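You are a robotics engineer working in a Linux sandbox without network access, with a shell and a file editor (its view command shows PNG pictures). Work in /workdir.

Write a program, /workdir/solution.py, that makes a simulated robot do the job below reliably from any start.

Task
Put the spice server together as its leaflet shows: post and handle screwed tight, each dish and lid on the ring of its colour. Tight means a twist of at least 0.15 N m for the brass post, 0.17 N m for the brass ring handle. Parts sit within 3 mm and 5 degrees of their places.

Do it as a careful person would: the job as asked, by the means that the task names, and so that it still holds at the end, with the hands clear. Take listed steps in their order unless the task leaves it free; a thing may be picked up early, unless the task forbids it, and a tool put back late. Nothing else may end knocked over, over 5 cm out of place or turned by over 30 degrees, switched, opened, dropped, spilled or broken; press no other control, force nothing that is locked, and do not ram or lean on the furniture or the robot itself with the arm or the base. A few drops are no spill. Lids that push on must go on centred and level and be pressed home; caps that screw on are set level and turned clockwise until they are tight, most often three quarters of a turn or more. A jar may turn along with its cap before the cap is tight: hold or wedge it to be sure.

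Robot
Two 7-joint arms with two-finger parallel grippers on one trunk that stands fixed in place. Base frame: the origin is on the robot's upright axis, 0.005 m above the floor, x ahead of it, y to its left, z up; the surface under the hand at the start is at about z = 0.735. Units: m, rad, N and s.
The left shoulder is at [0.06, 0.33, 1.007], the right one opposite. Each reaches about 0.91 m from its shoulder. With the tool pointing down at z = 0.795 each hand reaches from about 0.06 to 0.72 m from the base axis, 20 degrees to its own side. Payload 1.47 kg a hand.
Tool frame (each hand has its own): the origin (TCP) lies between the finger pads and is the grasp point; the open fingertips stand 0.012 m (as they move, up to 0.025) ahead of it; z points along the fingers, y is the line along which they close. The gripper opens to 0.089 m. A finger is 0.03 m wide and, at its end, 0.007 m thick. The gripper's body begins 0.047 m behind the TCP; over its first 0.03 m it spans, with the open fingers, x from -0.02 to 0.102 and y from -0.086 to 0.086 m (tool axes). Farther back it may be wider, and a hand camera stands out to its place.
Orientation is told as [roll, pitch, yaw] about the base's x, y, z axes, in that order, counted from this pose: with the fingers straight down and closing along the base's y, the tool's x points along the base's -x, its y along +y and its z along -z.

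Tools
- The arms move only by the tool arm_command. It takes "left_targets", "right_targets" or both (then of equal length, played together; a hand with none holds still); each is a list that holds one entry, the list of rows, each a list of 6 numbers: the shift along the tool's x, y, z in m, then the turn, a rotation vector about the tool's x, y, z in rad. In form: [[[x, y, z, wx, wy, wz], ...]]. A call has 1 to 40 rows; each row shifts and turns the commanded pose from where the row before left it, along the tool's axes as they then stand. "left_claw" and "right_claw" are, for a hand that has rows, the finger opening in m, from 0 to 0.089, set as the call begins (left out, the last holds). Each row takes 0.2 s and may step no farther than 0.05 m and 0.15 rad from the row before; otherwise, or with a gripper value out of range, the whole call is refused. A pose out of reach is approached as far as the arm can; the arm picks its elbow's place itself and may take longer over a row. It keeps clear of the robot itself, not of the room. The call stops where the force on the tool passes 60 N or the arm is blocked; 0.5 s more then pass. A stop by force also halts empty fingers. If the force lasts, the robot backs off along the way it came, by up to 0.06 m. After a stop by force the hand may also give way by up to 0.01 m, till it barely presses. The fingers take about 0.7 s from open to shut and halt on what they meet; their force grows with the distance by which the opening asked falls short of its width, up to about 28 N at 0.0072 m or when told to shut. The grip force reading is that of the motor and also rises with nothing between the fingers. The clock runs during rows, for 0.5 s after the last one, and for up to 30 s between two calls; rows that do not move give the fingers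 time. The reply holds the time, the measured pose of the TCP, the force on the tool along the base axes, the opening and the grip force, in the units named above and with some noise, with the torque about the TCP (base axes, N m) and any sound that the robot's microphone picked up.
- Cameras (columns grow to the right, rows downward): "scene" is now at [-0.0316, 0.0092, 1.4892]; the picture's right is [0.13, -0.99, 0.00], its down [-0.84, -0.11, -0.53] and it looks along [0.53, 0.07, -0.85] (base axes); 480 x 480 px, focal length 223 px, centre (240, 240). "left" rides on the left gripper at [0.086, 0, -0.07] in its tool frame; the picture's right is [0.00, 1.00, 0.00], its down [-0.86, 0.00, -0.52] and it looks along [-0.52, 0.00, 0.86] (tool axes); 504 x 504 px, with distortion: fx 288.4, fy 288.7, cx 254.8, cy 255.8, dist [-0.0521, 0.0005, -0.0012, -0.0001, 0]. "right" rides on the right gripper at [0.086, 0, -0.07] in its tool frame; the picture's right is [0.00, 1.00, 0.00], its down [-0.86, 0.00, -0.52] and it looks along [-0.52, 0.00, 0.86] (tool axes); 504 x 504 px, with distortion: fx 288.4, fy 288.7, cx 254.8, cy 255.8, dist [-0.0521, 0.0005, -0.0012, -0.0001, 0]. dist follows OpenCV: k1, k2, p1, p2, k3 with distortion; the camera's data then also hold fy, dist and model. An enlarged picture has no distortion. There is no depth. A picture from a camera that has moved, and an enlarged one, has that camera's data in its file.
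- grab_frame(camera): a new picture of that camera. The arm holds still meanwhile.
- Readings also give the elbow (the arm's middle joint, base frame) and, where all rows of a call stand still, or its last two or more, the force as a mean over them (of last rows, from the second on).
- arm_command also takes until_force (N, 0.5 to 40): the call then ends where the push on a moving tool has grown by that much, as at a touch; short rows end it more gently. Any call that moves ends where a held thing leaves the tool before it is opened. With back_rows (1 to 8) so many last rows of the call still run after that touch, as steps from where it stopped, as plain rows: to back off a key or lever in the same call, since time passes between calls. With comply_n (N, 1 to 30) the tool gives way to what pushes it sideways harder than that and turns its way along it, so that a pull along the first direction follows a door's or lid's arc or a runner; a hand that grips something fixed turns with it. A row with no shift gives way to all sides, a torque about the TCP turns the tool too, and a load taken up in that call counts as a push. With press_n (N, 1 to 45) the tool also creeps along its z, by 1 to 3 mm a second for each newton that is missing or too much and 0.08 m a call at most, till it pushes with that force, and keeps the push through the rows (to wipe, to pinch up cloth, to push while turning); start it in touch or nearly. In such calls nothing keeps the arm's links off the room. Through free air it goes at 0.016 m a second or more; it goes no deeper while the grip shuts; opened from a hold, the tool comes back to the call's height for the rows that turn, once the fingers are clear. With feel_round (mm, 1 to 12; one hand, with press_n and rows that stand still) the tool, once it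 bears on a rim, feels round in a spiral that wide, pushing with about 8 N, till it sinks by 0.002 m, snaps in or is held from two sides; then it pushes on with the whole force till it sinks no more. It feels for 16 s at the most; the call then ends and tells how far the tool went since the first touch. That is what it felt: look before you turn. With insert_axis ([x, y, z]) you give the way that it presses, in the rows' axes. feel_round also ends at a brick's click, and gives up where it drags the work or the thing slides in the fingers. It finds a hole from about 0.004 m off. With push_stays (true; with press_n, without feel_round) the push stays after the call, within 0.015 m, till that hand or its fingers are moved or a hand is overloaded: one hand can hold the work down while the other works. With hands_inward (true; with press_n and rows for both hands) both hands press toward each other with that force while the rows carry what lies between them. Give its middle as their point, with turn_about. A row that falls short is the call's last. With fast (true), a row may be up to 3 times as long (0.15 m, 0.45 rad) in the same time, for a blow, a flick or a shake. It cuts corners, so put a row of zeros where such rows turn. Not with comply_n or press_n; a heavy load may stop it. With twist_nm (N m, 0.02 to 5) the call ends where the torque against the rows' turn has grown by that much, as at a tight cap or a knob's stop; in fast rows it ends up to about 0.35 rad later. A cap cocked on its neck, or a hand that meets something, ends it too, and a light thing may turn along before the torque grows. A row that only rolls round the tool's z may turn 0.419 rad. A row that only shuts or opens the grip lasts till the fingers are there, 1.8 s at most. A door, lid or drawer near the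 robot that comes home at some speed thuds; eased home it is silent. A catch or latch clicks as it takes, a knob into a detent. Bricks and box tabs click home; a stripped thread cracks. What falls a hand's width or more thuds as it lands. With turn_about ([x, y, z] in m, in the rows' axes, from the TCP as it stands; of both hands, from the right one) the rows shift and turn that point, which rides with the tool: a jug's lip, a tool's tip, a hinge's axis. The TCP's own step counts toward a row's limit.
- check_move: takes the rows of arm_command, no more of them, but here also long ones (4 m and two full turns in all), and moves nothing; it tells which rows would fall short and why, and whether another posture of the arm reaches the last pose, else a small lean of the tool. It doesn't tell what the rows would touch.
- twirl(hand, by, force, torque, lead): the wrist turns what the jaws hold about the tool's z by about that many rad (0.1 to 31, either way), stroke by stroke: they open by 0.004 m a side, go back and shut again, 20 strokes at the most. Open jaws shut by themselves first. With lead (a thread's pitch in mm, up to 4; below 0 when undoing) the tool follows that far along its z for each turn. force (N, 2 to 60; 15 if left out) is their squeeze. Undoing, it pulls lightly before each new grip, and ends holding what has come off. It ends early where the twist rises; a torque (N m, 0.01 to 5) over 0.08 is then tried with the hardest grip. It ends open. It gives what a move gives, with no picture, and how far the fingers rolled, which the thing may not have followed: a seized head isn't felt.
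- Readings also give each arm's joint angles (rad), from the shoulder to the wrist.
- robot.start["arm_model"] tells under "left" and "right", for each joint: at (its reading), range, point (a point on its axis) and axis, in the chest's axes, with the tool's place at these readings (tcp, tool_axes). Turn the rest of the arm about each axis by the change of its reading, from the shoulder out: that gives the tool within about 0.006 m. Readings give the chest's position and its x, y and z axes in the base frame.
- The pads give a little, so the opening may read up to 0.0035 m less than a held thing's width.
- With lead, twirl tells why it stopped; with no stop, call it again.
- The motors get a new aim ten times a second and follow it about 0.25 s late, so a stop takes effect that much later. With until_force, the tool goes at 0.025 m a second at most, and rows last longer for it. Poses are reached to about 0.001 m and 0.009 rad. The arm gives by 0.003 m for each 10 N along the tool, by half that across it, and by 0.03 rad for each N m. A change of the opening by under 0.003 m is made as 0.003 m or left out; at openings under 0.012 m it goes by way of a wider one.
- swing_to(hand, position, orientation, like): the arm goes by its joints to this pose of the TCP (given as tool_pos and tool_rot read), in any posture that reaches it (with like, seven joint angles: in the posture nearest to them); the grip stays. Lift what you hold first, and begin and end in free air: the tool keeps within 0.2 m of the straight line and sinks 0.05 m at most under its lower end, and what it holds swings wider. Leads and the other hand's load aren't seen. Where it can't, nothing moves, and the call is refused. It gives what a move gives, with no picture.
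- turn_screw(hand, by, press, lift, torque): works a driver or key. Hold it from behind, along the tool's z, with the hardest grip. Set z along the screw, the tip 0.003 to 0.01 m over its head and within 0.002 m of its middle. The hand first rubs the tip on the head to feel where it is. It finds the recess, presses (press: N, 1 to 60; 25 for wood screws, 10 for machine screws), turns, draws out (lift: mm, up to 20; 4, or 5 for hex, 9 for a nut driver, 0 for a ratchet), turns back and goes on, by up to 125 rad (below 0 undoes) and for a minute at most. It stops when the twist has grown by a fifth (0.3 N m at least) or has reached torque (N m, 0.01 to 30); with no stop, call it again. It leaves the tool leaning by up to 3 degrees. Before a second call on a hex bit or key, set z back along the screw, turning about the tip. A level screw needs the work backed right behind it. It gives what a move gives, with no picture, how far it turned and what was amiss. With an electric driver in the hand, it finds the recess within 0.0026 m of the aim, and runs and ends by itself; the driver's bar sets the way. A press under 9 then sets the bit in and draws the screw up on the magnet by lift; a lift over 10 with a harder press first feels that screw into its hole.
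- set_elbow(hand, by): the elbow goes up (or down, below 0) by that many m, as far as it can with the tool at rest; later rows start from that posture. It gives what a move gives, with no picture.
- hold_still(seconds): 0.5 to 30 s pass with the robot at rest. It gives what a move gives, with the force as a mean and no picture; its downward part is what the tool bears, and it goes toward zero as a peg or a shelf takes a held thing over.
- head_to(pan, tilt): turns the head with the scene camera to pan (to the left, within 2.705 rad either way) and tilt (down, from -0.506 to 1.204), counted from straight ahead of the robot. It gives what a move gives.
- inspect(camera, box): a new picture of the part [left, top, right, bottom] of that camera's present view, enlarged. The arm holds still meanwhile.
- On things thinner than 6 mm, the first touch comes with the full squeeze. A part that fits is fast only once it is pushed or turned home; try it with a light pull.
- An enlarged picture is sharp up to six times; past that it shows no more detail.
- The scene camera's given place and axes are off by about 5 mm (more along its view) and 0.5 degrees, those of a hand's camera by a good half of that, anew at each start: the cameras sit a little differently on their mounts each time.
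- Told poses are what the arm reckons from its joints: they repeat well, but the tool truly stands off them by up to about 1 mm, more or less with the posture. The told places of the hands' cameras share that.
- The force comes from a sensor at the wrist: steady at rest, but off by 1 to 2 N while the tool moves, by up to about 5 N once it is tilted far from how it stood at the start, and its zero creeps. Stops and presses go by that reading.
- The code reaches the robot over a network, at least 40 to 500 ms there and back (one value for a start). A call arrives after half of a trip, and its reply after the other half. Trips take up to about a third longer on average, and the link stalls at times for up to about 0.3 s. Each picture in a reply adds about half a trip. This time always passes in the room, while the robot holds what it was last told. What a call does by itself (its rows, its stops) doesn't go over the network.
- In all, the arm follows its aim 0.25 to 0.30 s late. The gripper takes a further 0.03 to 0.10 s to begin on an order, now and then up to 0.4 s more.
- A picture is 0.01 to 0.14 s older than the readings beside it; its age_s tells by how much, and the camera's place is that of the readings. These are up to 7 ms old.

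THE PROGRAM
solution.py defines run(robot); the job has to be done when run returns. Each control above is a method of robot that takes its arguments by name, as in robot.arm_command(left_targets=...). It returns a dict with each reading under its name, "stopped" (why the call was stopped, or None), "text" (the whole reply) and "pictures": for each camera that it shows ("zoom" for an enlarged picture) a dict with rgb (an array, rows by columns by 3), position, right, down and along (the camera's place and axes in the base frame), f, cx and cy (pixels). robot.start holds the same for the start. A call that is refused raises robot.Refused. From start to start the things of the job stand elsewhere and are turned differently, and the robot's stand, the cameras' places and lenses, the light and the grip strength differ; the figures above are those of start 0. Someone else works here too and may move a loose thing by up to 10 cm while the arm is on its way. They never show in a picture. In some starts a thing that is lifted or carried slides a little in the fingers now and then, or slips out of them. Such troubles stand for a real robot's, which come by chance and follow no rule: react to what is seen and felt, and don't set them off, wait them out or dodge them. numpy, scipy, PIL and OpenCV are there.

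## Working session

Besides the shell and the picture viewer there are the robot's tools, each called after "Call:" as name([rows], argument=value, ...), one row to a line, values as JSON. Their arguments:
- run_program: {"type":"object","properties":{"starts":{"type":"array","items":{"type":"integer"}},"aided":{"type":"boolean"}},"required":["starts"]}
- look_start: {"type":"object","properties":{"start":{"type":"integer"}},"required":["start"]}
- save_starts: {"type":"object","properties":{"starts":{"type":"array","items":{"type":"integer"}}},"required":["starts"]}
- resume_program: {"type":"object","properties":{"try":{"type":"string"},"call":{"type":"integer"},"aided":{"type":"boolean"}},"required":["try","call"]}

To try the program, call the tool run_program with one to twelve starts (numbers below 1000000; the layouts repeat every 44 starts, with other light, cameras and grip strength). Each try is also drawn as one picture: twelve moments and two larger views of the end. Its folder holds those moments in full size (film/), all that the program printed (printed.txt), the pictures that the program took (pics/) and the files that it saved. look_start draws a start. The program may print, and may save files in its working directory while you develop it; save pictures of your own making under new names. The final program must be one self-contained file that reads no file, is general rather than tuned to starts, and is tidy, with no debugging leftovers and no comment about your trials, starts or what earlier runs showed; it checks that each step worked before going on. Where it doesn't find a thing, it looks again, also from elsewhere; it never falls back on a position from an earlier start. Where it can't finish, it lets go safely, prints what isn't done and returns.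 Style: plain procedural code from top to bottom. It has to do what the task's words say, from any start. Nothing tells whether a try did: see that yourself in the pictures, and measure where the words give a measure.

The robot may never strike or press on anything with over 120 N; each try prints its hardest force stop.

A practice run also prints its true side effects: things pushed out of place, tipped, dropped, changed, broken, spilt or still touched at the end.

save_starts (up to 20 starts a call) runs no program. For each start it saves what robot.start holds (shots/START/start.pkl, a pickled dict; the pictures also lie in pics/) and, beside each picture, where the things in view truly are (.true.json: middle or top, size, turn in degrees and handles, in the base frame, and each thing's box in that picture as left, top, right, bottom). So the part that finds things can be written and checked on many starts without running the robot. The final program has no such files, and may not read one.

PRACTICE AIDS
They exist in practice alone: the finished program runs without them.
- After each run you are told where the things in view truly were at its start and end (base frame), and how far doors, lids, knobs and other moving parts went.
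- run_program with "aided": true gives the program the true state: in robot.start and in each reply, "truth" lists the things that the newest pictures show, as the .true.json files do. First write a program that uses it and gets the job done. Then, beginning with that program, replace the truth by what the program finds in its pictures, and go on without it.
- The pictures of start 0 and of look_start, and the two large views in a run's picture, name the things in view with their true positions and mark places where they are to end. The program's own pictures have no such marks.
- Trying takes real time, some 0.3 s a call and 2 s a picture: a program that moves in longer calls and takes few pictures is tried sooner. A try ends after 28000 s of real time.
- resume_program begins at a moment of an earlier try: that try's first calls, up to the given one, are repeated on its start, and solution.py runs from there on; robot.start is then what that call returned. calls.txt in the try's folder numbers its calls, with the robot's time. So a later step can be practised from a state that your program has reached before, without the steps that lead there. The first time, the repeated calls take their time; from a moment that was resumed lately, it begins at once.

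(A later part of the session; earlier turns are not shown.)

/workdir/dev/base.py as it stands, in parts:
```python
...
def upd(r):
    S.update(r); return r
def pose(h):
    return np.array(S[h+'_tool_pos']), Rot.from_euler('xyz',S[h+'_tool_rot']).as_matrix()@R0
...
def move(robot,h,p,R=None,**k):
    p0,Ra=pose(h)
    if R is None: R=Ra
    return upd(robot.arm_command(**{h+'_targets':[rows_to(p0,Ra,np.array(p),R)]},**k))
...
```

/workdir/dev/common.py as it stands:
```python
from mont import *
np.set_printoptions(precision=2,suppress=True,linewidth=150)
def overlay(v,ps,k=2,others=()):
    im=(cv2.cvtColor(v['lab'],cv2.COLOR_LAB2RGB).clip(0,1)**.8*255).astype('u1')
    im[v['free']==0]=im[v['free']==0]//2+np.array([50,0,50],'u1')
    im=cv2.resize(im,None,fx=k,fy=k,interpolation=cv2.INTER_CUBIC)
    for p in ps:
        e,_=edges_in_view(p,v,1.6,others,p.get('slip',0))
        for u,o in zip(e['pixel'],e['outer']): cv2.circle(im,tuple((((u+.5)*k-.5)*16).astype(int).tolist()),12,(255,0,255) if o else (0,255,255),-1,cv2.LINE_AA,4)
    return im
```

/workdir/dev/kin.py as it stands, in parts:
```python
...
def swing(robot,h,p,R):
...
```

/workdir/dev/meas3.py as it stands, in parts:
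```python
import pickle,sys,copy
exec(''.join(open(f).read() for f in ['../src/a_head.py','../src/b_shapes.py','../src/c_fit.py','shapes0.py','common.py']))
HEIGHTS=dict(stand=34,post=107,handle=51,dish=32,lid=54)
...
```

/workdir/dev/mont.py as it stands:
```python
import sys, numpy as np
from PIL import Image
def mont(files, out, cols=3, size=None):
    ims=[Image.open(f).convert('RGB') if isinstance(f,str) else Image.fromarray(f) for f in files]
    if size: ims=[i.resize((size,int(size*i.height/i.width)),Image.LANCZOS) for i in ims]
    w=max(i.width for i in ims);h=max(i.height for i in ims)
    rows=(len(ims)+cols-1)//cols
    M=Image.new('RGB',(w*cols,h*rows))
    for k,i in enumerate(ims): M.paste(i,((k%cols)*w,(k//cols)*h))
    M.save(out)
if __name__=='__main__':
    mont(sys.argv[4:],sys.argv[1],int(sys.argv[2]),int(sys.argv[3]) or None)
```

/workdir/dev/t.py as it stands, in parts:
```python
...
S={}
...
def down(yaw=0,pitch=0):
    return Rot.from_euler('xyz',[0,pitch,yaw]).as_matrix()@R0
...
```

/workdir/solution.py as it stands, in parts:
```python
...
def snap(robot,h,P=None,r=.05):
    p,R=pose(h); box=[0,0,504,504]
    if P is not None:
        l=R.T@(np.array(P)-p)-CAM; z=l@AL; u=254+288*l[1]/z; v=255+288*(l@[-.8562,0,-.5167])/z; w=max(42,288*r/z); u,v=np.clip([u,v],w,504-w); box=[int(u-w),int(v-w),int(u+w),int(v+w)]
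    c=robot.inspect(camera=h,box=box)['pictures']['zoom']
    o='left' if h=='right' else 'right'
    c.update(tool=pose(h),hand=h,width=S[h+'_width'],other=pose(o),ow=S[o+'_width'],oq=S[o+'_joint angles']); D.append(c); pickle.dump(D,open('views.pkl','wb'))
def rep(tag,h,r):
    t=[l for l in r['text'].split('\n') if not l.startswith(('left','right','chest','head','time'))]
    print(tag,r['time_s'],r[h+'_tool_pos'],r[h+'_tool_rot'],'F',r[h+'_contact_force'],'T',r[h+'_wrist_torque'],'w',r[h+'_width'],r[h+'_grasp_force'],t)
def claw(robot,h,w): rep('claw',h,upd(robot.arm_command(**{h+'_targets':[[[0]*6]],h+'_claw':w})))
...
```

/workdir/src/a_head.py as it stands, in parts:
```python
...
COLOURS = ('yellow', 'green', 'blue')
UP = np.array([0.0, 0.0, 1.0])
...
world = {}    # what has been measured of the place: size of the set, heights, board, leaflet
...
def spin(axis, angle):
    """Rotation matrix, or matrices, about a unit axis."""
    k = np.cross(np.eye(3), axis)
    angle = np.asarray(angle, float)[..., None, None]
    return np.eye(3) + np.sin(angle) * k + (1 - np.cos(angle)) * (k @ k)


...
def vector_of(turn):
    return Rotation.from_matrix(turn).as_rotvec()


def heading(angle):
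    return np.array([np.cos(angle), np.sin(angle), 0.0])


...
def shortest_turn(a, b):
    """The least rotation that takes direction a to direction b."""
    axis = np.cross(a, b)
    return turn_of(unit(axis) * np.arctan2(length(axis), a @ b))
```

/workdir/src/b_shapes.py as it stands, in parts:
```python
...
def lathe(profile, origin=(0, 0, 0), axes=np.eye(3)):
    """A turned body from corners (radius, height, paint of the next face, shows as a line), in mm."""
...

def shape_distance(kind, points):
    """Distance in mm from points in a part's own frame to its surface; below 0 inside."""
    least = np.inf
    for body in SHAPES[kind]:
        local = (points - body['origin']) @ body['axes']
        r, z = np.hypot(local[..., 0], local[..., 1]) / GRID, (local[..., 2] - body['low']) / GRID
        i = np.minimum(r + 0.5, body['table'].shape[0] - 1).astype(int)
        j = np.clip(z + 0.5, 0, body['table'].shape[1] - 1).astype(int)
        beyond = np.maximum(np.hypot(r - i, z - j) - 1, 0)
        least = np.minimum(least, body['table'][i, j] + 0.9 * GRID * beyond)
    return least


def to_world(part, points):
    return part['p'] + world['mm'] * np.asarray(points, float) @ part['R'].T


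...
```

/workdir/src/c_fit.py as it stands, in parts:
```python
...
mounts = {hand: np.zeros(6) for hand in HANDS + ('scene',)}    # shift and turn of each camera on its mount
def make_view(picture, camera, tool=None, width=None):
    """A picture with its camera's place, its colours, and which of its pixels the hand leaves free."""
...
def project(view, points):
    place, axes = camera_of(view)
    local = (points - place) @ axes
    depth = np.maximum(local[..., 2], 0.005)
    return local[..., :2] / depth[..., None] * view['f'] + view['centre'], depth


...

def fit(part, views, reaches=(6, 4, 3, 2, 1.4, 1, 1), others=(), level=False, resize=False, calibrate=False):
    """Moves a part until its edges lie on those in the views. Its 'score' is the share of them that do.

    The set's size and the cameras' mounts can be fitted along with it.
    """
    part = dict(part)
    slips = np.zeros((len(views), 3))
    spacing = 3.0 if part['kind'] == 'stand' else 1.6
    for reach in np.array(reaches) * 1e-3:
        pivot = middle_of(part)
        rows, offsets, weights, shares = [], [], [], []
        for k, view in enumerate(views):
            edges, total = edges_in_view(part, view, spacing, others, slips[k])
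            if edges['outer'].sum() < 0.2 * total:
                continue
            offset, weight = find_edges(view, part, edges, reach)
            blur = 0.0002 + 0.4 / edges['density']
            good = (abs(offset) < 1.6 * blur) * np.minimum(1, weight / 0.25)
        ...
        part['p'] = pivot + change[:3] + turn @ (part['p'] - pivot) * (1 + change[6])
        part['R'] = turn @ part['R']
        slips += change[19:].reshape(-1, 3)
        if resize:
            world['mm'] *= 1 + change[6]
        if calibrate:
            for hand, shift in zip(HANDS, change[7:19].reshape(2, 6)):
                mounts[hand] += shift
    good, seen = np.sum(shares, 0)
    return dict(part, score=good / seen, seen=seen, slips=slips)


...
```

```bash
cd /workdir/dev; cat > hand.py <<'E'
import pickle,sys
exec(''.join(open(f).read() for f in ['../src/a_head.py','../src/b_shapes.py','../src/c_fit.py','common.py']))
D=pickle.load(open('../runs/008_start0/views.pkl','rb'))
def plane(c,ax,hr,zr,k):
    v=make_view(c,c['hand']); p,R=c['other']
    H,Z=np.meshgrid(np.arange(hr[0]*k,hr[1]*k)/k,np.arange(zr[0]*k,zr[1]*k)/k)
    uv,_=project(v,p+1e-3*(H[...,None]*R[:,ax]+Z[...,None]*R[:,2]))
    im=(255*(cv2.remap(c['rgb'],uv.astype('f4'),None,cv2.INTER_CUBIC)/255.)**.6).astype('u1')
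    for z in range(zr[0],zr[1],20):
        for h in range(hr[0],hr[1],20): cv2.circle(im,(int((h-hr[0])*k),int((z-zr[0])*k)),1+(h==0)+(z==0),(0,255,255),-1)
        cv2.putText(im,str(z),(0,int((z-zr[0])*k)),0,.4,(255,0,0))
    return im
mont([plane(D[0],0,(-140,140),(-260,40),2),plane(D[2],1,(-140,140),(-260,40),2),plane(D[1],0,(-40,120),(-120,40),3.6),plane(D[3],1,(-100,60),(-120,40),3.6),plane(D[4],1,(-100,60),(-120,40),3.6),plane(D[5],1,(-100,60),(-120,40),3.6),D[6]['rgb'],D[7]['rgb'],D[8]['rgb']],'m.png',3)
E
python3 hand.py
```

```text
(no output)
```

View /workdir/dev/m.png

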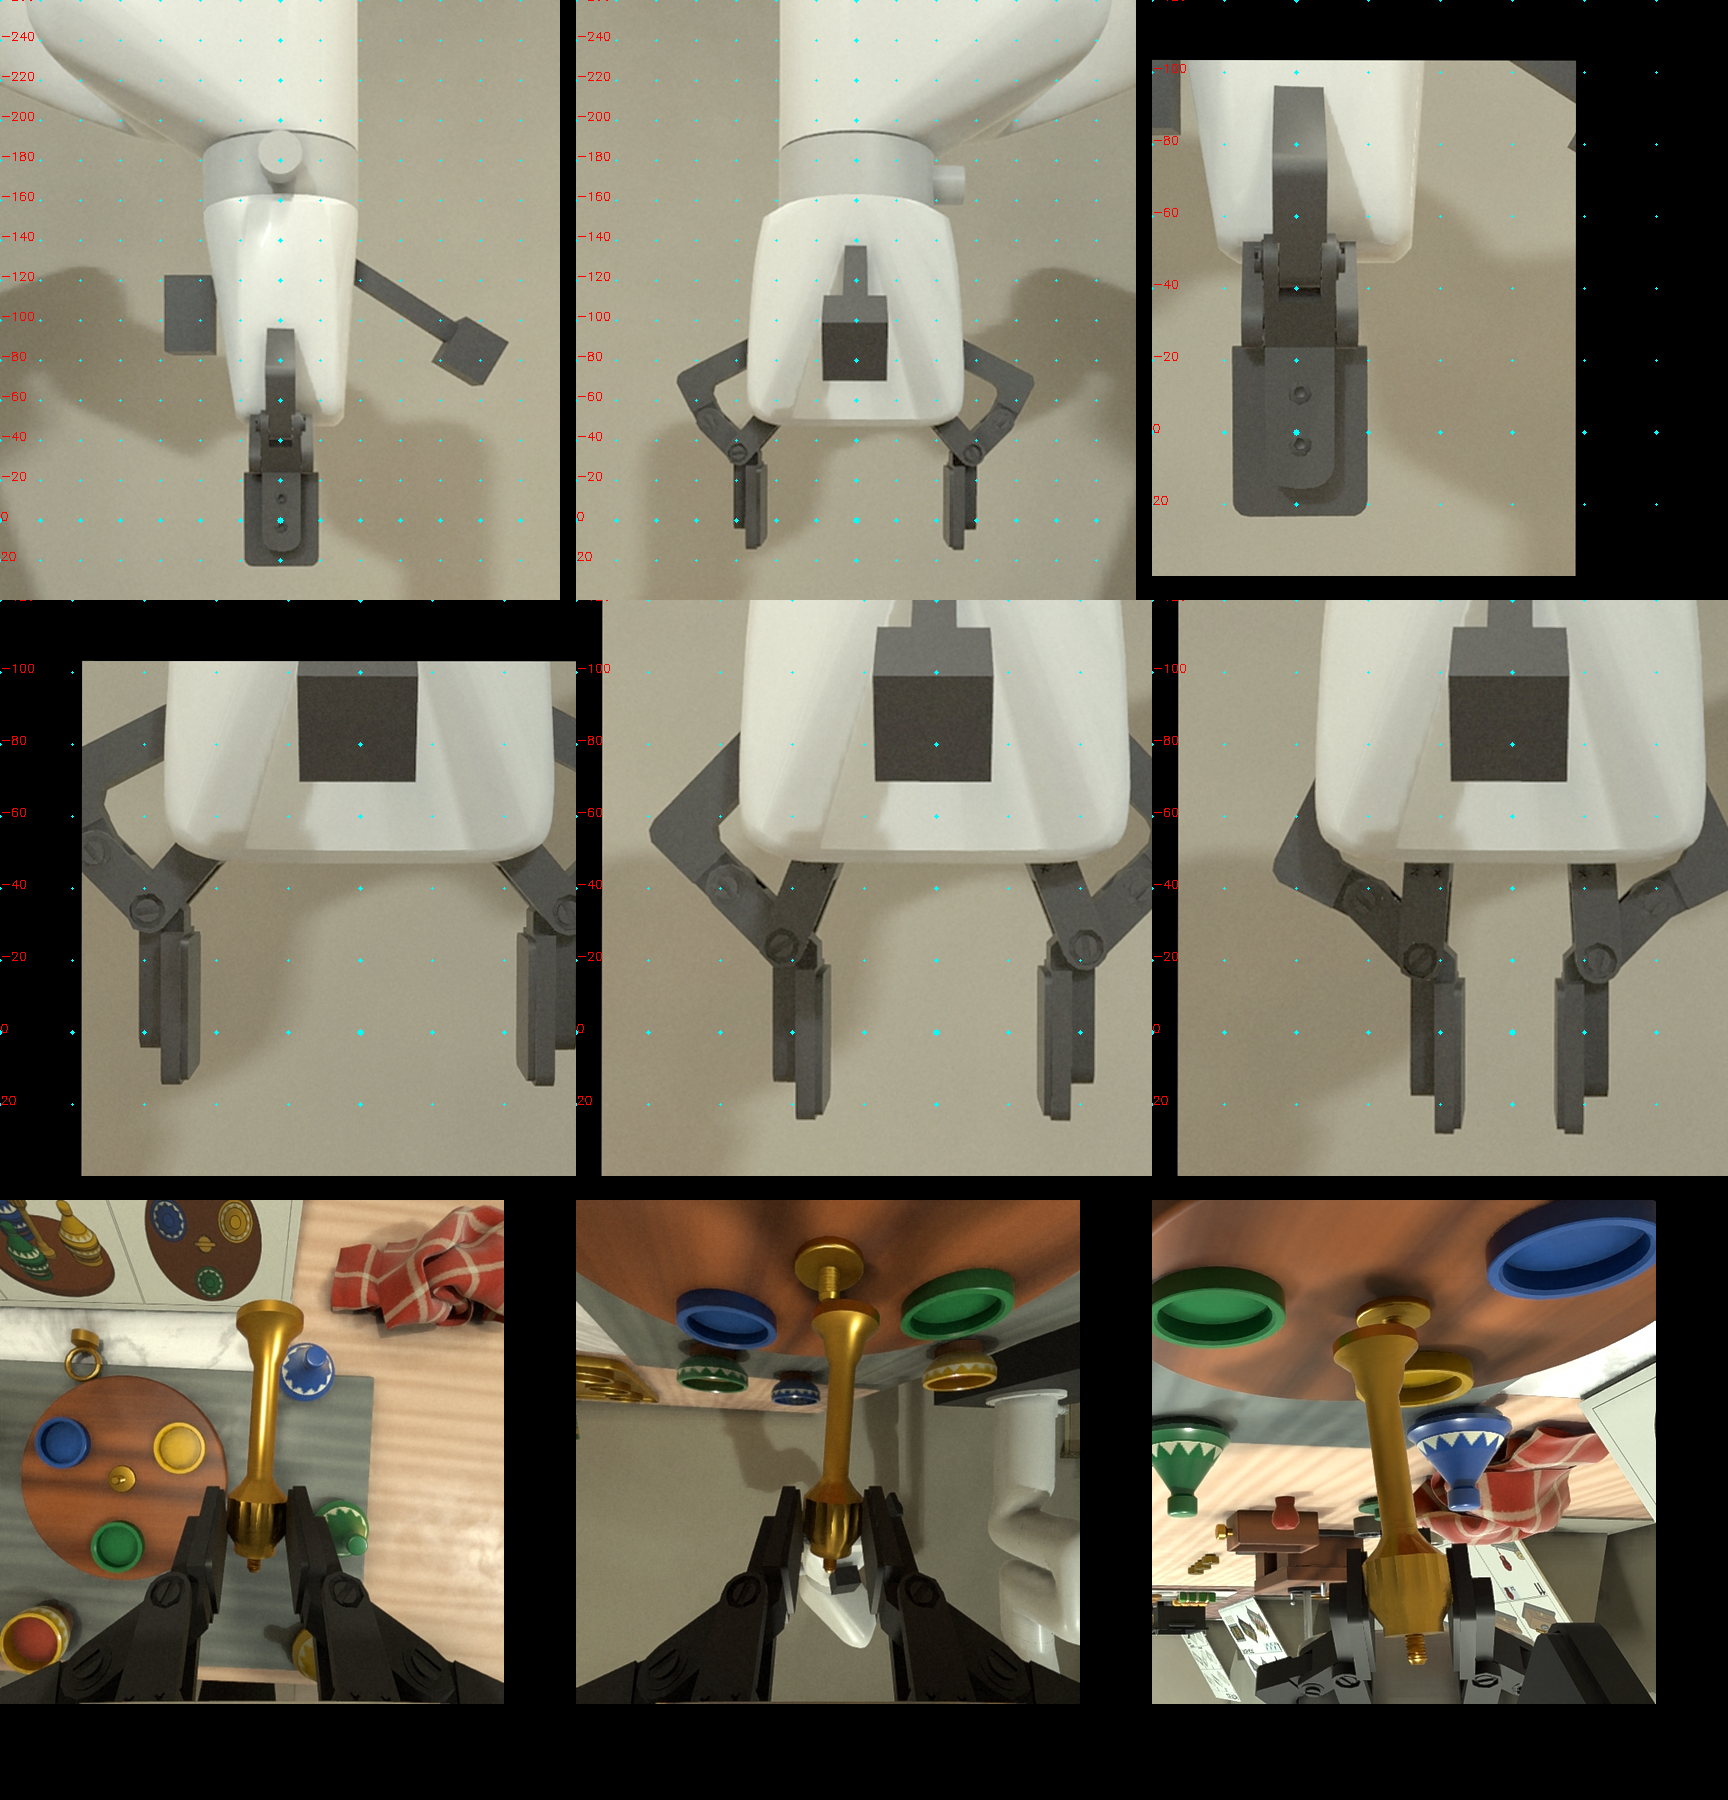

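```bash
cd /workdir
python3 - <<'E'
s=open('src/b_shapes.py').read()
models='''def painted(paint, *corners):
    """Profile corners of one paint; a third number marks a corner that shows as a line."""
    return [(c[0], c[1], paint, len(c) > 2) for c in corners]


RING_PLACES = {colour: 64 * heading(-2 * np.pi / 3 * k) for k, colour in enumerate(COLOURS)}
RING = ((0, 20), (23.9, 20, 1), (23.9, 27.9, 1), (21, 28), (19.5, 26.5, 1), (19.4, 20.3, 1), (0, 20.3))
BOW = [(16.1 + 3 * np.cos(a), 3 * np.sin(a)) for a in np.linspace(0, 2 * np.pi, 13)]
SHAPES = {    # in mm, for a set whose stand is 200 mm across
    'stand': [lathe(painted('cedar', (0, 0), (97, 0), (100, 3.5), (100, 17.5), (98.3, 19.8), (0, 19.8))),
              lathe(painted('brass', (0, 20), (12.9, 20, 1), (12.9, 22.2), (12.1, 23), (4, 23), (4, 32.5),
                            (3, 34, 1), (0, 34)))]
    + [lathe(painted(colour, *RING), RING_PLACES[colour]) for colour in COLOURS],
    'post': [lathe(painted('brass', (0, 0), (14, 0, 1), (14, 4), (9, 9), (7.5, 15.8), (5.4, 20.4), (5.4, 66.2),
                           (7.4, 70), (13.1, 76.3), (13.1, 89.6), (9, 95.8), (8.9, 99, 1), (2.8, 99), (2.8, 105.8),
                           (2.1, 107.2), (0, 107.2)))],
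    'handle': [lathe(painted('brass', (0, 0), (12, 0, 1), (12, 10.9, 1), (6, 15.2), (0, 15.2))),
               lathe(painted('brass', *BOW), (0, 0, 31.2), spin([1, 0, 0], np.pi / 2))],
    'dish': [lathe(painted('clay', (0, 0), (18.7, 0, 1))
                   + painted('glaze', (18.7, 9, 1), (24, 13), (27.5, 18), (29, 23), (29, 31), (28.2, 32), (26.8, 32),
                             (26, 31, 1)) + painted('spice', (25.8, 21, 1), (0, 21)))],
    'lid': [lathe(painted('glaze', (0, 0), (24.5, 0), (25, 5), (29, 5), (29, 8), (24, 15, 1), (16.5, 24.5),
                          (6.5, 41), (8.8, 44), (8.8, 53), (7.5, 54), (0, 54)))]}
HEIGHTS = {'stand': 34, 'post': 107, 'handle': 50, 'dish': 32, 'lid': 54}


'''
s=s.replace('def shape_distance',models+'def shape_distance')
open('src/b_shapes.py','w').write(s)
E
cat > src/d_hand.py <<'E'
# ---------------------------------------------------------------- the hand's shape

CAMERA_PLACE = np.array([0.086, 0.0, -0.07])
CAMERA_AXES = np.array([[0, 1, 0], [-0.8562, 0, -0.5167], [-0.5167, 0, 0.8562]]).T
WIDEST = 0.089


def fingertip(width):
    """How far the fingertips stand ahead of the TCP at an opening."""
    return np.sqrt(0.042 ** 2 - (width / 2 - 0.014) ** 2) - 0.017


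def finger_boxes(width):
    """Boxes, in the tool frame, round the pads, their backs and the links behind them."""
    tip, y = fingertip(width), width / 2
    one = [((-0.015, y, tip - 0.040), (0.015, y + 0.007, tip)),
           ((-0.008, y + 0.007, tip - 0.040), (0.008, y + 0.016, tip - 0.009)),
           ((-0.013, y + 0.003, tip - 0.070), (0.013, y + 0.021, tip - 0.040)),
           ((-0.009, y + 0.021, tip - 0.080), (0.009, y + 0.036, tip - 0.052)),
           ((-0.007, y + 0.036, tip - 0.090), (0.007, 0.058 + 0.68 * y, tip - 0.066))]
    return one + [((a[0], -b[1], a[2]), (b[0], -a[1], b[2])) for a, b in one]


E
sed -n '/^D=\[\]/,/^def run/p' solution.py | head -n -1 > dev/exp.py
sed -i "s/pickle.dump(D,open('views.pkl','wb'))/pickle.dump(D,open('views.pkl','wb')); return make_view(c,h,c['tool'],c['width'])/" dev/exp.py
cat >> dev/exp.py <<'E'
def tru(robot,*k):
    print('  truth',[(t['name'][-6:],t['centre'],t['yaw'],t['tilt']) for t in robot.grab_frame(camera='left')['truth'] if any(x in t['name'] for x in k)])
def goto(robot,h,p,R):
    move(robot,h,p,R); upd(robot.hold_still(seconds=.5)); move(robot,h,p,R); upd(robot.hold_still(seconds=.5)); P,Q=pose(h); print('  err',np.round((P-p)*1e3,2),np.round(vector_of(Q@R.T),3))
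def shift(robot,h,d,n=1,**k):
    return upd(robot.arm_command(**{h+'_targets':[[[*map(float,pose(h)[1].T@d/n),0,0,0]]*n]},**k))
E
cat > dev/mk.sh <<'E'
cd /workdir; cat src/a_head.py src/b_shapes.py src/c_fit.py src/d_hand.py dev/base.py dev/kin.py dev/exp.py - > solution.py
E
sh dev/mk.sh <<'E'
def run(robot):
    upd(robot.start); world['mm']=s=1.075e-3; h='right'
    print('arm_model' in robot.start)
    shift(robot,h,[0,0,.006]); upd(robot.hold_still(seconds=.5))
    st=dict(kind='stand',p=np.array([.528,.043,.7462]),R=spin(UP,np.radians(-99+30)))
    po=dict(kind='post',p=np.array([.519,.053,.790]),R=np.eye(3))
    for i in range(3):
        v=snap(robot,h,[.528,.043,.81],.1)
        po=fit(po,[v]); st=fit(st,[v],level=True,others=[po]); print(po['p']*1e3,po['R'][:,2],po['score'],st['p']*1e3,st['score'])
        if i==2: break
        P,R=pose(h); Q=shortest_turn(po['R'][:,2],UP); g=to_world(st,[0,0,38])
        goto(robot,h,g+Q@(P-po['p']),Q@R); po.update(p=g,R=Q@po['R'])
    snap(robot,'left',g,.03); tru(robot,'post')
    rep('lower',h,shift(robot,h,[0,0,-.016],16,until_force=4)); rep('hold',h,upd(robot.hold_still(seconds=1)))
    snap(robot,'left',g,.03); tru(robot,'post')
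    claw(robot,h,.045); upd(robot.hold_still(seconds=1)); snap(robot,'left',g+[0,0,.04],.08); tru(robot,'post')
    shift(robot,h,-pose(h)[1][:,2]*.06,2); upd(robot.hold_still(seconds=3)); snap(robot,'left',g+[0,0,.04],.08); tru(robot,'post')
E
```

```text
(no output)
```

Call:
resume_program(try="runs/008_start0", call=26, aided=true)

```text
start 0: the program ran to its end; ended at 62 s after 27 calls; force stops 0; side effects: none; picture: runs/009_start0/film.png
truly, at the start (base frame, m): round cedar stand middle [0.528, 0.043, 0.765], turned -99.0 degrees; blue salt dish middle [0.509, 0.277, 0.763], turned 26.0 degrees; small blue cone lid middle [0.62, -0.16, 0.775], turned -164.0 degrees; green cumin dish middle [0.597, 0.214, 0.763], turned -57.0 degrees; small green cone lid middle [0.447, -0.18, 0.775], turned 95.0 degrees; yellow paprika dish middle [0.373, 0.148, 0.763], turned 136.0 degrees; small yellow cone lid middle [0.313, -0.145, 0.775], turned 108.0 degrees; brass post middle [0.543, -0.098, 0.761], turned 174.0 degrees; brass ring handle middle [0.662, 0.08, 0.749], turned -99.0 degrees; grey wooden board middle [0.483, 0.049, 0.741], turned -99.0 degrees; red napkin middle [0.7, -0.302, 0.759], its own corners [[0.76, -0.218, 0.736], [0.682, -0.27, 0.735], [0.669, -0.412, 0.735], [0.759, -0.271, 0.735]], 17% lying open; crank knob middle [0.548, -0.456, 0.751], turned -99.0 degrees
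truly, at the end (base frame, m): round cedar stand middle [0.528, 0.043, 0.765], turned -99.0 degrees; blue salt dish middle [0.509, 0.277, 0.763], turned 26.0 degrees; small blue cone lid middle [0.621, -0.16, 0.775], turned -164.0 degrees; green cumin dish middle [0.597, 0.214, 0.763], turned -57.0 degrees; small green cone lid middle [0.447, -0.18, 0.775], turned 95.0 degrees; yellow paprika dish middle [0.373, 0.148, 0.763], turned 136.0 degrees; small yellow cone lid middle [0.313, -0.145, 0.775], turned 108.0 degrees; brass post middle [0.692, 0.007, 0.749], turned 10.0 degrees; brass ring handle middle [0.665, 0.088, 0.749], turned -81.0 degrees; grey wooden board middle [0.484, 0.049, 0.741], turned -99.0 degrees; spice server leaflet middle [0.816, 0.045, 0.867], turned -97.0 degrees; red napkin middle [0.7, -0.302, 0.759], its own corners [[0.76, -0.218, 0.736], [0.682, -0.27, 0.735], [0.669, -0.412, 0.735], [0.759, -0.271, 0.735]], 17% lying open
True
[519.62884335  49.07140501 791.32800492] [ 0.07538555 -0.0244308   0.99685513] 0.7197016468073573 [531.69516501  34.25364866 747.46275536] 0.8955141449831217
  err [ 0.54  0.29 -0.49] [-0.003 -0.002 -0.003]
[532.73186665  32.50993814 788.01481906] [-0.0058011   0.01875487  0.99980728] 0.7690004776496457 [531.53000534  34.31612451 748.12435558] 0.8738692280193773
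  err [ 0.52  0.16 -0.15] [0.005 0.006 0.001]
[532.91371169  30.46683295 788.69095119] [-0.00782629  0.04415826  0.99899389] 0.9679771099456846 [531.73941336  34.41194983 747.78229859] 0.8672834579672563
  truth [('s post', [0.529, 0.041, 0.845], -113.0, 2)]
lower 51.5 [0.5361, 0.0184, 0.8834] [-0.12, -1.026, 1.939] F [-0.1, 0.0, 0.3] T [-0.01, 0.01, 0.01] w 0.0275 28.3 ["stopped in row 9 (right hand): the force on the tool changed by as much as was asked; the commanded pose now lies on the row's line, as far along as the tool got"]
hold 53.1 [0.5361, 0.0184, 0.8834] [-0.12, -1.026, 1.939] F [0.0, 0.1, 0.0] T [-0.02, 0.01, 0.02] w 0.0275 27.9 []
  truth [('s post', [0.53, 0.041, 0.841], -113.0, 2)]
claw 54.7 [0.5361, 0.0184, 0.8835] [-0.117, -1.017, 1.935] F [0.0, 0.0, 0.2] T [-0.03, 0.0, 0.01] w 0.0448 0.0 []
  truth [('s post', [0.692, 0.007, 0.749], 10.0, 91)]
  truth [('s post', [0.692, 0.007, 0.749], 10.0, 91)]
```

```bash
cd /workdir; python3 dev/mont.py dev/m.png 3 0 $(ls runs/009_start0/pics/*zoom.png | tail -7 | head -6)
```

```text
(no output)
```

View /workdir/dev/m.png

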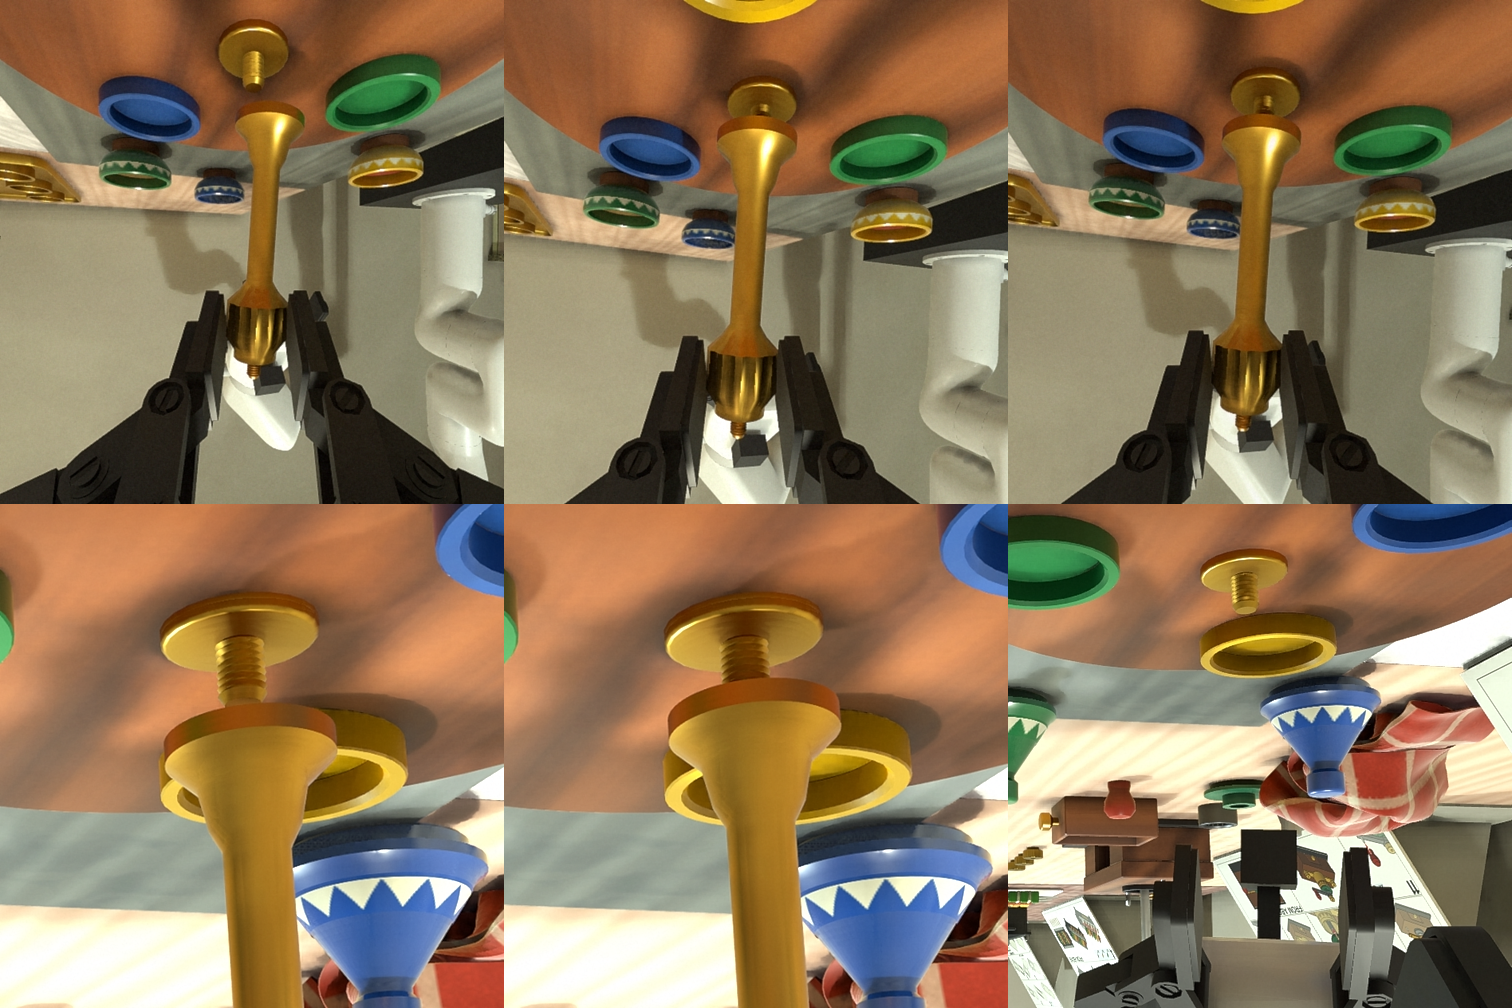

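```bash
cd /workdir; python3 - <<'E'
s=open('src/c_fit.py').read()
s=s.replace("reaches=(6, 4, 3, 2, 1.4, 1, 1)","reach=0.006")
s=s.replace("""    for reach in np.array(reaches) * 1e-3:
        pivot""","""    for _ in range(30):
        pivot""")
s=s.replace("""    good, seen = np.sum(shares, 0)
""","""        settled = abs(rows @ change).max() < 0.15 * reach
        if settled and reach <= 0.001:
            break
        reach = max(0.001, reach * (0.6 if settled else 0.9))
    good, seen = np.sum(shares, 0)
""")
open('src/c_fit.py','w').write(s)
E
sh dev/mk.sh <<'E'
def run(robot):
    upd(robot.start); world['mm']=s=1.075e-3; h='right'
    mounts[h][2]=.009
    shift(robot,h,[0,0,.006]); upd(robot.hold_still(seconds=.5))
    st=dict(kind='stand',p=np.array([.528,.043,.7462]),R=spin(UP,np.radians(-99+30)))
    po=dict(kind='post',p=np.array([.517,.055,.790]),R=np.eye(3))
    for i in range(4):
        v=snap(robot,h,[.528,.043,.81],.1)
        po=fit(po,[v]); st=fit(st,[v],level=True,others=[po]); print(po['p']*1e3,po['R'][:,2],po['score'],st['p']*1e3,st['score'])
        P,R=pose(h); print('inhand',R.T@(po['p']-P)*1e3,R.T@po['R'][:,2])
        if i==3: break
        Q=shortest_turn(po['R'][:,2],UP); g=to_world(st,[0,0,38])
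        goto(robot,h,g+Q@(P-po['p']),Q@R); po.update(p=g,R=Q@po['R'])
    snap(robot,'left',g,.03); tru(robot,'post')
    rep('lower',h,shift(robot,h,[0,0,-.016],16,until_force=6)); rep('hold',h,upd(robot.hold_still(seconds=1)))
    snap(robot,'left',g,.03); tru(robot,'post')
    rep('press',h,shift(robot,h,[0,0,0],10,press_n=6,insert_axis=(-pose(h)[1][2]).tolist())); rep('hold',h,upd(robot.hold_still(seconds=1)))
    snap(robot,'left',g,.03); tru(robot,'post')
    claw(robot,h,.045); upd(robot.hold_still(seconds=1)); snap(robot,'left',g+[0,0,.04],.08); tru(robot,'post')
    shift(robot,h,-pose(h)[1][:,2]*.06,2); upd(robot.hold_still(seconds=3)); snap(robot,'left',g+[0,0,.04],.08); tru(robot,'post')
np.set_printoptions(precision=3,suppress=True)
E
```

```text
(no output)
```

Call:
resume_program(try="runs/008_start0", call=26, aided=true)

```text
start 0: the program ran to its end; ended at 74 s after 36 calls; force stops 0; side effects: none; picture: runs/010_start0/film.png
truly, at the start (base frame, m): round cedar stand middle [0.528, 0.043, 0.765], turned -99.0 degrees; blue salt dish middle [0.509, 0.277, 0.763], turned 26.0 degrees; small blue cone lid middle [0.62, -0.16, 0.775], turned -164.0 degrees; green cumin dish middle [0.597, 0.214, 0.763], turned -57.0 degrees; small green cone lid middle [0.447, -0.18, 0.775], turned 95.0 degrees; yellow paprika dish middle [0.373, 0.148, 0.763], turned 136.0 degrees; small yellow cone lid middle [0.313, -0.145, 0.775], turned 108.0 degrees; brass post middle [0.543, -0.098, 0.761], turned 174.0 degrees; brass ring handle middle [0.662, 0.08, 0.749], turned -99.0 degrees; grey wooden board middle [0.483, 0.049, 0.741], turned -99.0 degrees; red napkin middle [0.7, -0.302, 0.759], its own corners [[0.76, -0.218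, 0.736], [0.682, -0.27, 0.735], [0.669, -0.412, 0.735], [0.759, -0.271, 0.735]], 17% lying open; crank knob middle [0.548, -0.456, 0.751], turned -99.0 degrees
truly, at the end (base frame, m): round cedar stand middle [0.528, 0.042, 0.765], turned -99.0 degrees; blue salt dish middle [0.509, 0.277, 0.763], turned 26.0 degrees; small blue cone lid middle [0.621, -0.16, 0.775], turned -164.0 degrees; green cumin dish middle [0.597, 0.214, 0.763], turned -57.0 degrees; small green cone lid middle [0.447, -0.18, 0.775], turned 95.0 degrees; yellow paprika dish middle [0.373, 0.148, 0.763], turned 136.0 degrees; small yellow cone lid middle [0.313, -0.145, 0.775], turned 108.0 degrees; brass post middle [0.528, 0.042, 0.834], turned -113.0 degrees; brass ring handle middle [0.662, 0.08, 0.749], turned -99.0 degrees; grey wooden board middle [0.484, 0.049, 0.741], turned -99.0 degrees; spice server leaflet middle [0.815, 0.045, 0.867], turned -98.0 degrees; red napkin middle [0.7, -0.302, 0.759], its own corners [[0.76, -0.218, 0.736], [0.682, -0.27, 0.735], [0.669, -0.412, 0.735], [0.759, -0.271, 0.735]], 17% lying open; crank knob middle [0.548, -0.456, 0.751], turned -99.0 degrees
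[518.734  51.985 791.464] [0.059 0.033 0.998] 0.9521581920681106 [528.972  43.153 747.897] 0.8931495993661548
inhand [73.424  6.013 70.302] [-0.872 -0.064 -0.485]
  err [0.05 0.41 0.14] [-0.001  0.001  0.002]
[529.503  43.162 789.196] [-0.001  0.005  1.   ] 0.9853568834254782 [529.592  43.06  747.969] 0.8679385956601937
inhand [73.363  5.452 69.796] [-0.874 -0.063 -0.481]
  err [-0.   -0.28  0.31] [ 0.002 -0.001 -0.001]
[529.373  43.17  788.926] [ 0.001 -0.007  1.   ] 0.9834000898692716 [529.295  42.989 747.857] 0.8783516471477788
inhand [73.45   5.74  70.134] [-0.872 -0.064 -0.485]
  err [ 0.31 -0.29  0.44] [-0.001  0.001 -0.001]
[529.559  42.491 789.046] [-0.001  0.006  1.   ] 0.9793672713191831 [529.362  43.194 747.893] 0.884711360414093
inhand [73.536  5.761 70.112] [-0.874 -0.063 -0.481]
  truth [('s post', [0.529, 0.042, 0.845], -113.0, 0)]
lower 57.8 [0.5351, 0.018, 0.876] [-0.13, -1.06, 1.951] F [-0.1, 0.0, 0.2] T [0.01, 0.02, 0.03] w 0.0272 27.6 ["stopped in row 16 (right hand): the force on the tool changed by as much as was asked; the commanded pose now lies on the row's line, as far along as the tool got"]
hold 59.4 [0.5351, 0.018, 0.876] [-0.13, -1.06, 1.951] F [0.0, 0.1, 0.1] T [0.0, 0.02, 0.03] w 0.0272 27.7 []
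  truth [('s post', [0.528, 0.042, 0.834], -113.0, 0)]
press 62.6 [0.5352, 0.018, 0.8759] [-0.129, -1.059, 1.953] F [-1.0, -0.8, 3.9] T [-0.04, 0.08, 0.05] w 0.0272 27.4 []
hold 64.3 [0.5352, 0.018, 0.8759] [-0.129, -1.061, 1.953] F [-0.9, -0.7, 3.6] T [0.0, 0.09, 0.06] w 0.0272 27.4 []
  truth [('s post', [0.528, 0.042, 0.834], -113.0, 0)]
claw 66.7 [0.5352, 0.018, 0.8759] [-0.129, -1.061, 1.953] F [-0.1, 0.0, 0.1] T [-0.01, 0.0, 0.0] w 0.0448 0.1 []
  truth [('s post', [0.528, 0.042, 0.834], -113.0, 0)]
  truth [('s post', [0.528, 0.042, 0.834], -113.0, 0)]
```

```bash
cd /workdir; python3 dev/mont.py dev/m.png 4 380 $(ls runs/010_start0/pics/*zoom.png | tail -5 | head -4); tail -3 runs/010_start0/calls.txt
```

```text
60 73.7 s hold_still
61 73.9 s inspect
62 74.2 s grab_frame
```

View /workdir/dev/m.png

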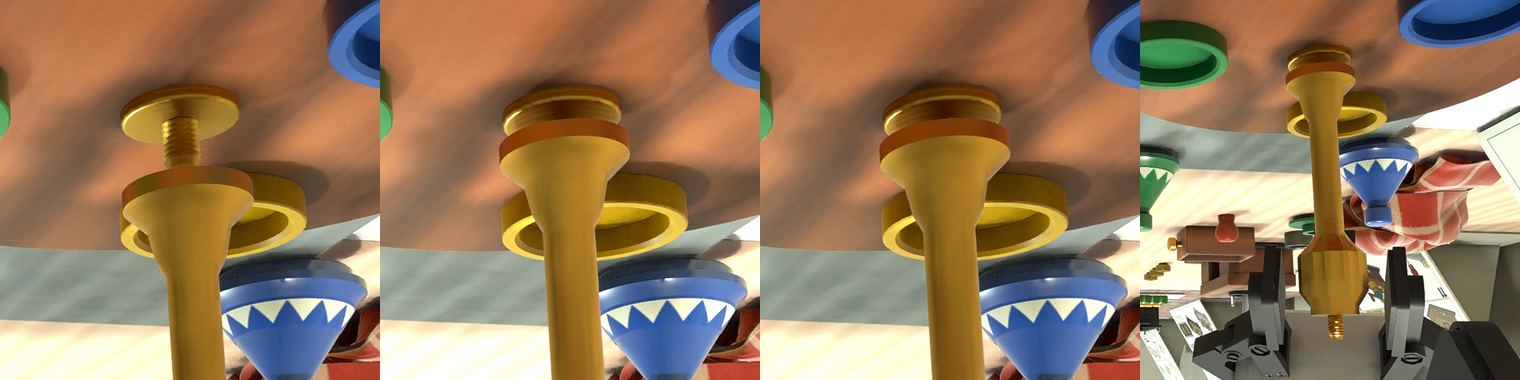

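```bash
cd /workdir; sh dev/mk.sh <<'E'
def run(robot):
    upd(robot.start); world['mm']=s=1.075e-3; h='right'
    shift(robot,h,[0,-.03,.1],4)
    p=np.array([.5282,.0425,.872]); R=down(2.2)
    swing(robot,h,p+[0,0,.08],R); goto(robot,h,p,R)
    claw(robot,h,0); tru(robot,'post','stand'); claw(robot,h,.036)
    for i in range(6):
        rep('twirl',h,upd(robot.twirl(hand=h,by=6.28,lead=1.25,torque=.22))); print(S[h+'_joint angles'][6],[k for k in S if not k.startswith(('left','right','chest'))]) if i==0 else 0; tru(robot,'post','stand')
        snap(robot,'left',[.528,.043,.78],.03)
E
```

```text
(no output)
```

Call:
resume_program(try="runs/010_start0", call=62, aided=true)

```text
start 0: the program ran to its end; ended at 238 s after 27 calls; force stops 0; side effects: none; picture: runs/011_start0/film.png
truly, at the start (base frame, m): round cedar stand middle [0.528, 0.043, 0.765], turned -99.0 degrees; blue salt dish middle [0.509, 0.277, 0.763], turned 26.0 degrees; small blue cone lid middle [0.62, -0.16, 0.775], turned -164.0 degrees; green cumin dish middle [0.597, 0.214, 0.763], turned -57.0 degrees; small green cone lid middle [0.447, -0.18, 0.775], turned 95.0 degrees; yellow paprika dish middle [0.373, 0.148, 0.763], turned 136.0 degrees; small yellow cone lid middle [0.313, -0.145, 0.775], turned 108.0 degrees; brass post middle [0.543, -0.098, 0.761], turned 174.0 degrees; brass ring handle middle [0.662, 0.08, 0.749], turned -99.0 degrees; grey wooden board middle [0.483, 0.049, 0.741], turned -99.0 degrees; red napkin middle [0.7, -0.302, 0.759], its own corners [[0.76, -0.218, 0.736], [0.682, -0.27, 0.735], [0.669, -0.412, 0.735], [0.759, -0.271, 0.735]], 17% lying open; crank knob middle [0.548, -0.456, 0.751], turned -99.0 degrees
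truly, at the end (base frame, m): round cedar stand middle [0.527, 0.04, 0.765], turned 146.0 degrees; blue salt dish middle [0.509, 0.277, 0.763], turned 26.0 degrees; small blue cone lid middle [0.621, -0.16, 0.775], turned -164.0 degrees; green cumin dish middle [0.597, 0.214, 0.763], turned -57.0 degrees; small green cone lid middle [0.448, -0.18, 0.775], turned 95.0 degrees; yellow paprika dish middle [0.373, 0.148, 0.763], turned 136.0 degrees; small yellow cone lid middle [0.313, -0.145, 0.775], turned 108.0 degrees; brass post middle [0.527, 0.04, 0.829], turned -165.0 degrees; brass ring handle middle [0.662, 0.08, 0.749], turned -99.0 degrees; grey wooden board middle [0.484, 0.049, 0.741], turned -99.0 degrees; spice server leaflet middle [0.815, 0.045, 0.867], turned -98.0 degrees; red napkin middle [0.7, -0.302, 0.759], its own corners [[0.76, -0.218, 0.736], [0.682, -0.27, 0.735], [0.669, -0.412, 0.735], [0.759, -0.271, 0.735]], 17% lying open
swing 2.1s [ 0.67  0.45  0.    1.48 -0.    1.21  1.61] [ 0.01  0.   -0.01 -0.    0.    0.01 -0.  ] [ 0.2 -0.6 -0.3] 0.004 None
  err [-0.3  0.7  0.2] [ 0.001 -0.002 -0.003]
claw 83.6 [0.528, 0.0422, 0.8722] [0.0, 0.0, 2.197] F [-2.5, -0.8, 0.9] T [-0.04, -0.02, 0.01] w 0.0275 27.9 []
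  truth [(' stand', [0.528, 0.042, 0.765], -99.0, 0), ('s post', [0.528, 0.042, 0.834], -113.0, 0)]
claw 85.0 [0.5281, 0.0422, 0.8722] [0.0, 0.0, 2.197] F [-0.1, 0.4, 0.0] T [-0.06, -0.02, 0.01] w 0.0355 0.0 []
twirl 112.7 [0.5279, 0.0415, 0.8715] [0.007, -0.004, 2.196] F [-0.1, 0.3, 0.0] T [-0.05, -0.01, 0.01] w 0.0416 0.0 ['fingers rolled: 6.283', 'strokes: 3']
1.607 ['stopped', 'text', 'time_s', 'head pan, tilt', 'taken', 'truth', 'pictures', 'arm_model', 'fingers rolled', 'strokes']
  truth [(' stand', [0.528, 0.042, 0.765], -99.0, 0), ('s post', [0.528, 0.042, 0.833], -113.0, 0)]
twirl 141.3 [0.5285, 0.0413, 0.8705] [0.007, 0.004, 2.199] F [-0.1, 0.3, 0.1] T [-0.04, -0.01, 0.01] w 0.0416 0.0 ['fingers rolled: 6.283', 'strokes: 3']
  truth [(' stand', [0.528, 0.042, 0.765], -99.0, 0), ('s post', [0.528, 0.042, 0.831], -113.0, 0)]
twirl 169.7 [0.5282, 0.0408, 0.8694] [0.016, -0.009, 2.196] F [-0.1, 0.3, -0.1] T [-0.05, -0.01, 0.0] w 0.0416 0.1 ['fingers rolled: 6.283', 'strokes: 3']
  truth [(' stand', [0.527, 0.042, 0.765], -99.0, 0), ('s post', [0.527, 0.042, 0.83], -113.0, 0)]
twirl 206.1 [0.5275, 0.0398, 0.8683] [0.0, -0.019, -3.08] F [-0.1, 0.3, 0.2] T [-0.03, -0.01, 0.0] w 0.0419 0.0 ['fingers rolled: 5.079', 'strokes: 4', 'stopped: the twist at the wrist rose to the torque asked for']
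  truth [(' stand', [0.529, 0.041, 0.765], -120.0, 0), ('s post', [0.529, 0.041, 0.829], -72.0, 0)]
twirl 219.8 [0.5278, 0.0399, 0.8683] [0.002, -0.019, 2.73] F [0.1, 0.5, -0.2] T [-0.05, 0.01, -0.01] w 0.0413 0.1 ['fingers rolled: 0.297', 'strokes: 2', 'stopped: the twist at the wrist rose to the torque asked for']
  truth [(' stand', [0.528, 0.04, 0.765], -146.0, 0), ('s post', [0.528, 0.04, 0.829], -99.0, 0)]
twirl 237.1 [0.5283, 0.0386, 0.8682] [-0.002, -0.019, 2.594] F [0.0, 0.4, -0.1] T [-0.03, 0.0, 0.0] w 0.0413 0.0 ['fingers rolled: 0.698', 'strokes: 2', 'stopped: the twist at the wrist rose to the torque asked for']
  truth [(' stand', [0.527, 0.04, 0.765], 146.0, 0), ('s post', [0.527, 0.04, 0.829], -165.0, 0)]
```

```bash
cd /workdir; sh dev/mk.sh <<'E'
def roll(robot,h,a,n,lead=0,**k):
    r=upd(robot.arm_command(**{h+'_targets':[[[0,0,lead*a/n/6.283,0,0,a/n]]*n]},**k))
    print('roll',r['time_s'],r[h+'_tool_pos'],r[h+'_joint angles'][6],r[h+'_contact_force'],r[h+'_wrist_torque'][2],r[h+'_width'],[l[:150] for l in r['text'].split('\n') if not l.startswith(('left','right','chest','head','time'))]); return r
def run(robot):
    upd(robot.start); world['mm']=s=1.075e-3; h='right'
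    shift(robot,h,[0,-.03,.1],4)
    p=np.array([.5282,.0425,.872]); R=down(2.2-1.2)
    swing(robot,h,p+[0,0,.08],R); goto(robot,h,p,R)
    for i in range(7):
        roll(robot,h,0,1,right_claw=0)
        r=roll(robot,h,5.4,18,.00134,twist_nm=.08)
        if r['stopped']: break
        robot.arm_command(right_targets=[[[0]*6]],right_claw=.042); roll(robot,h,-5.4,14)
    tru(robot,'post','stand')
    roll(robot,h,0,6,press_n=12)
    for i in range(7):
        roll(robot,h,.05,2,press_n=12)
    tru(robot,'post','stand')
    for i in range(5):
        roll(robot,h,.15,4,press_n=12)
    tru(robot,'post','stand')
E
sed -i 's/R=down(2.2-1.2)/R=down(2.2-1.2-.6)/' solution.py
```

```text
(no output)
```

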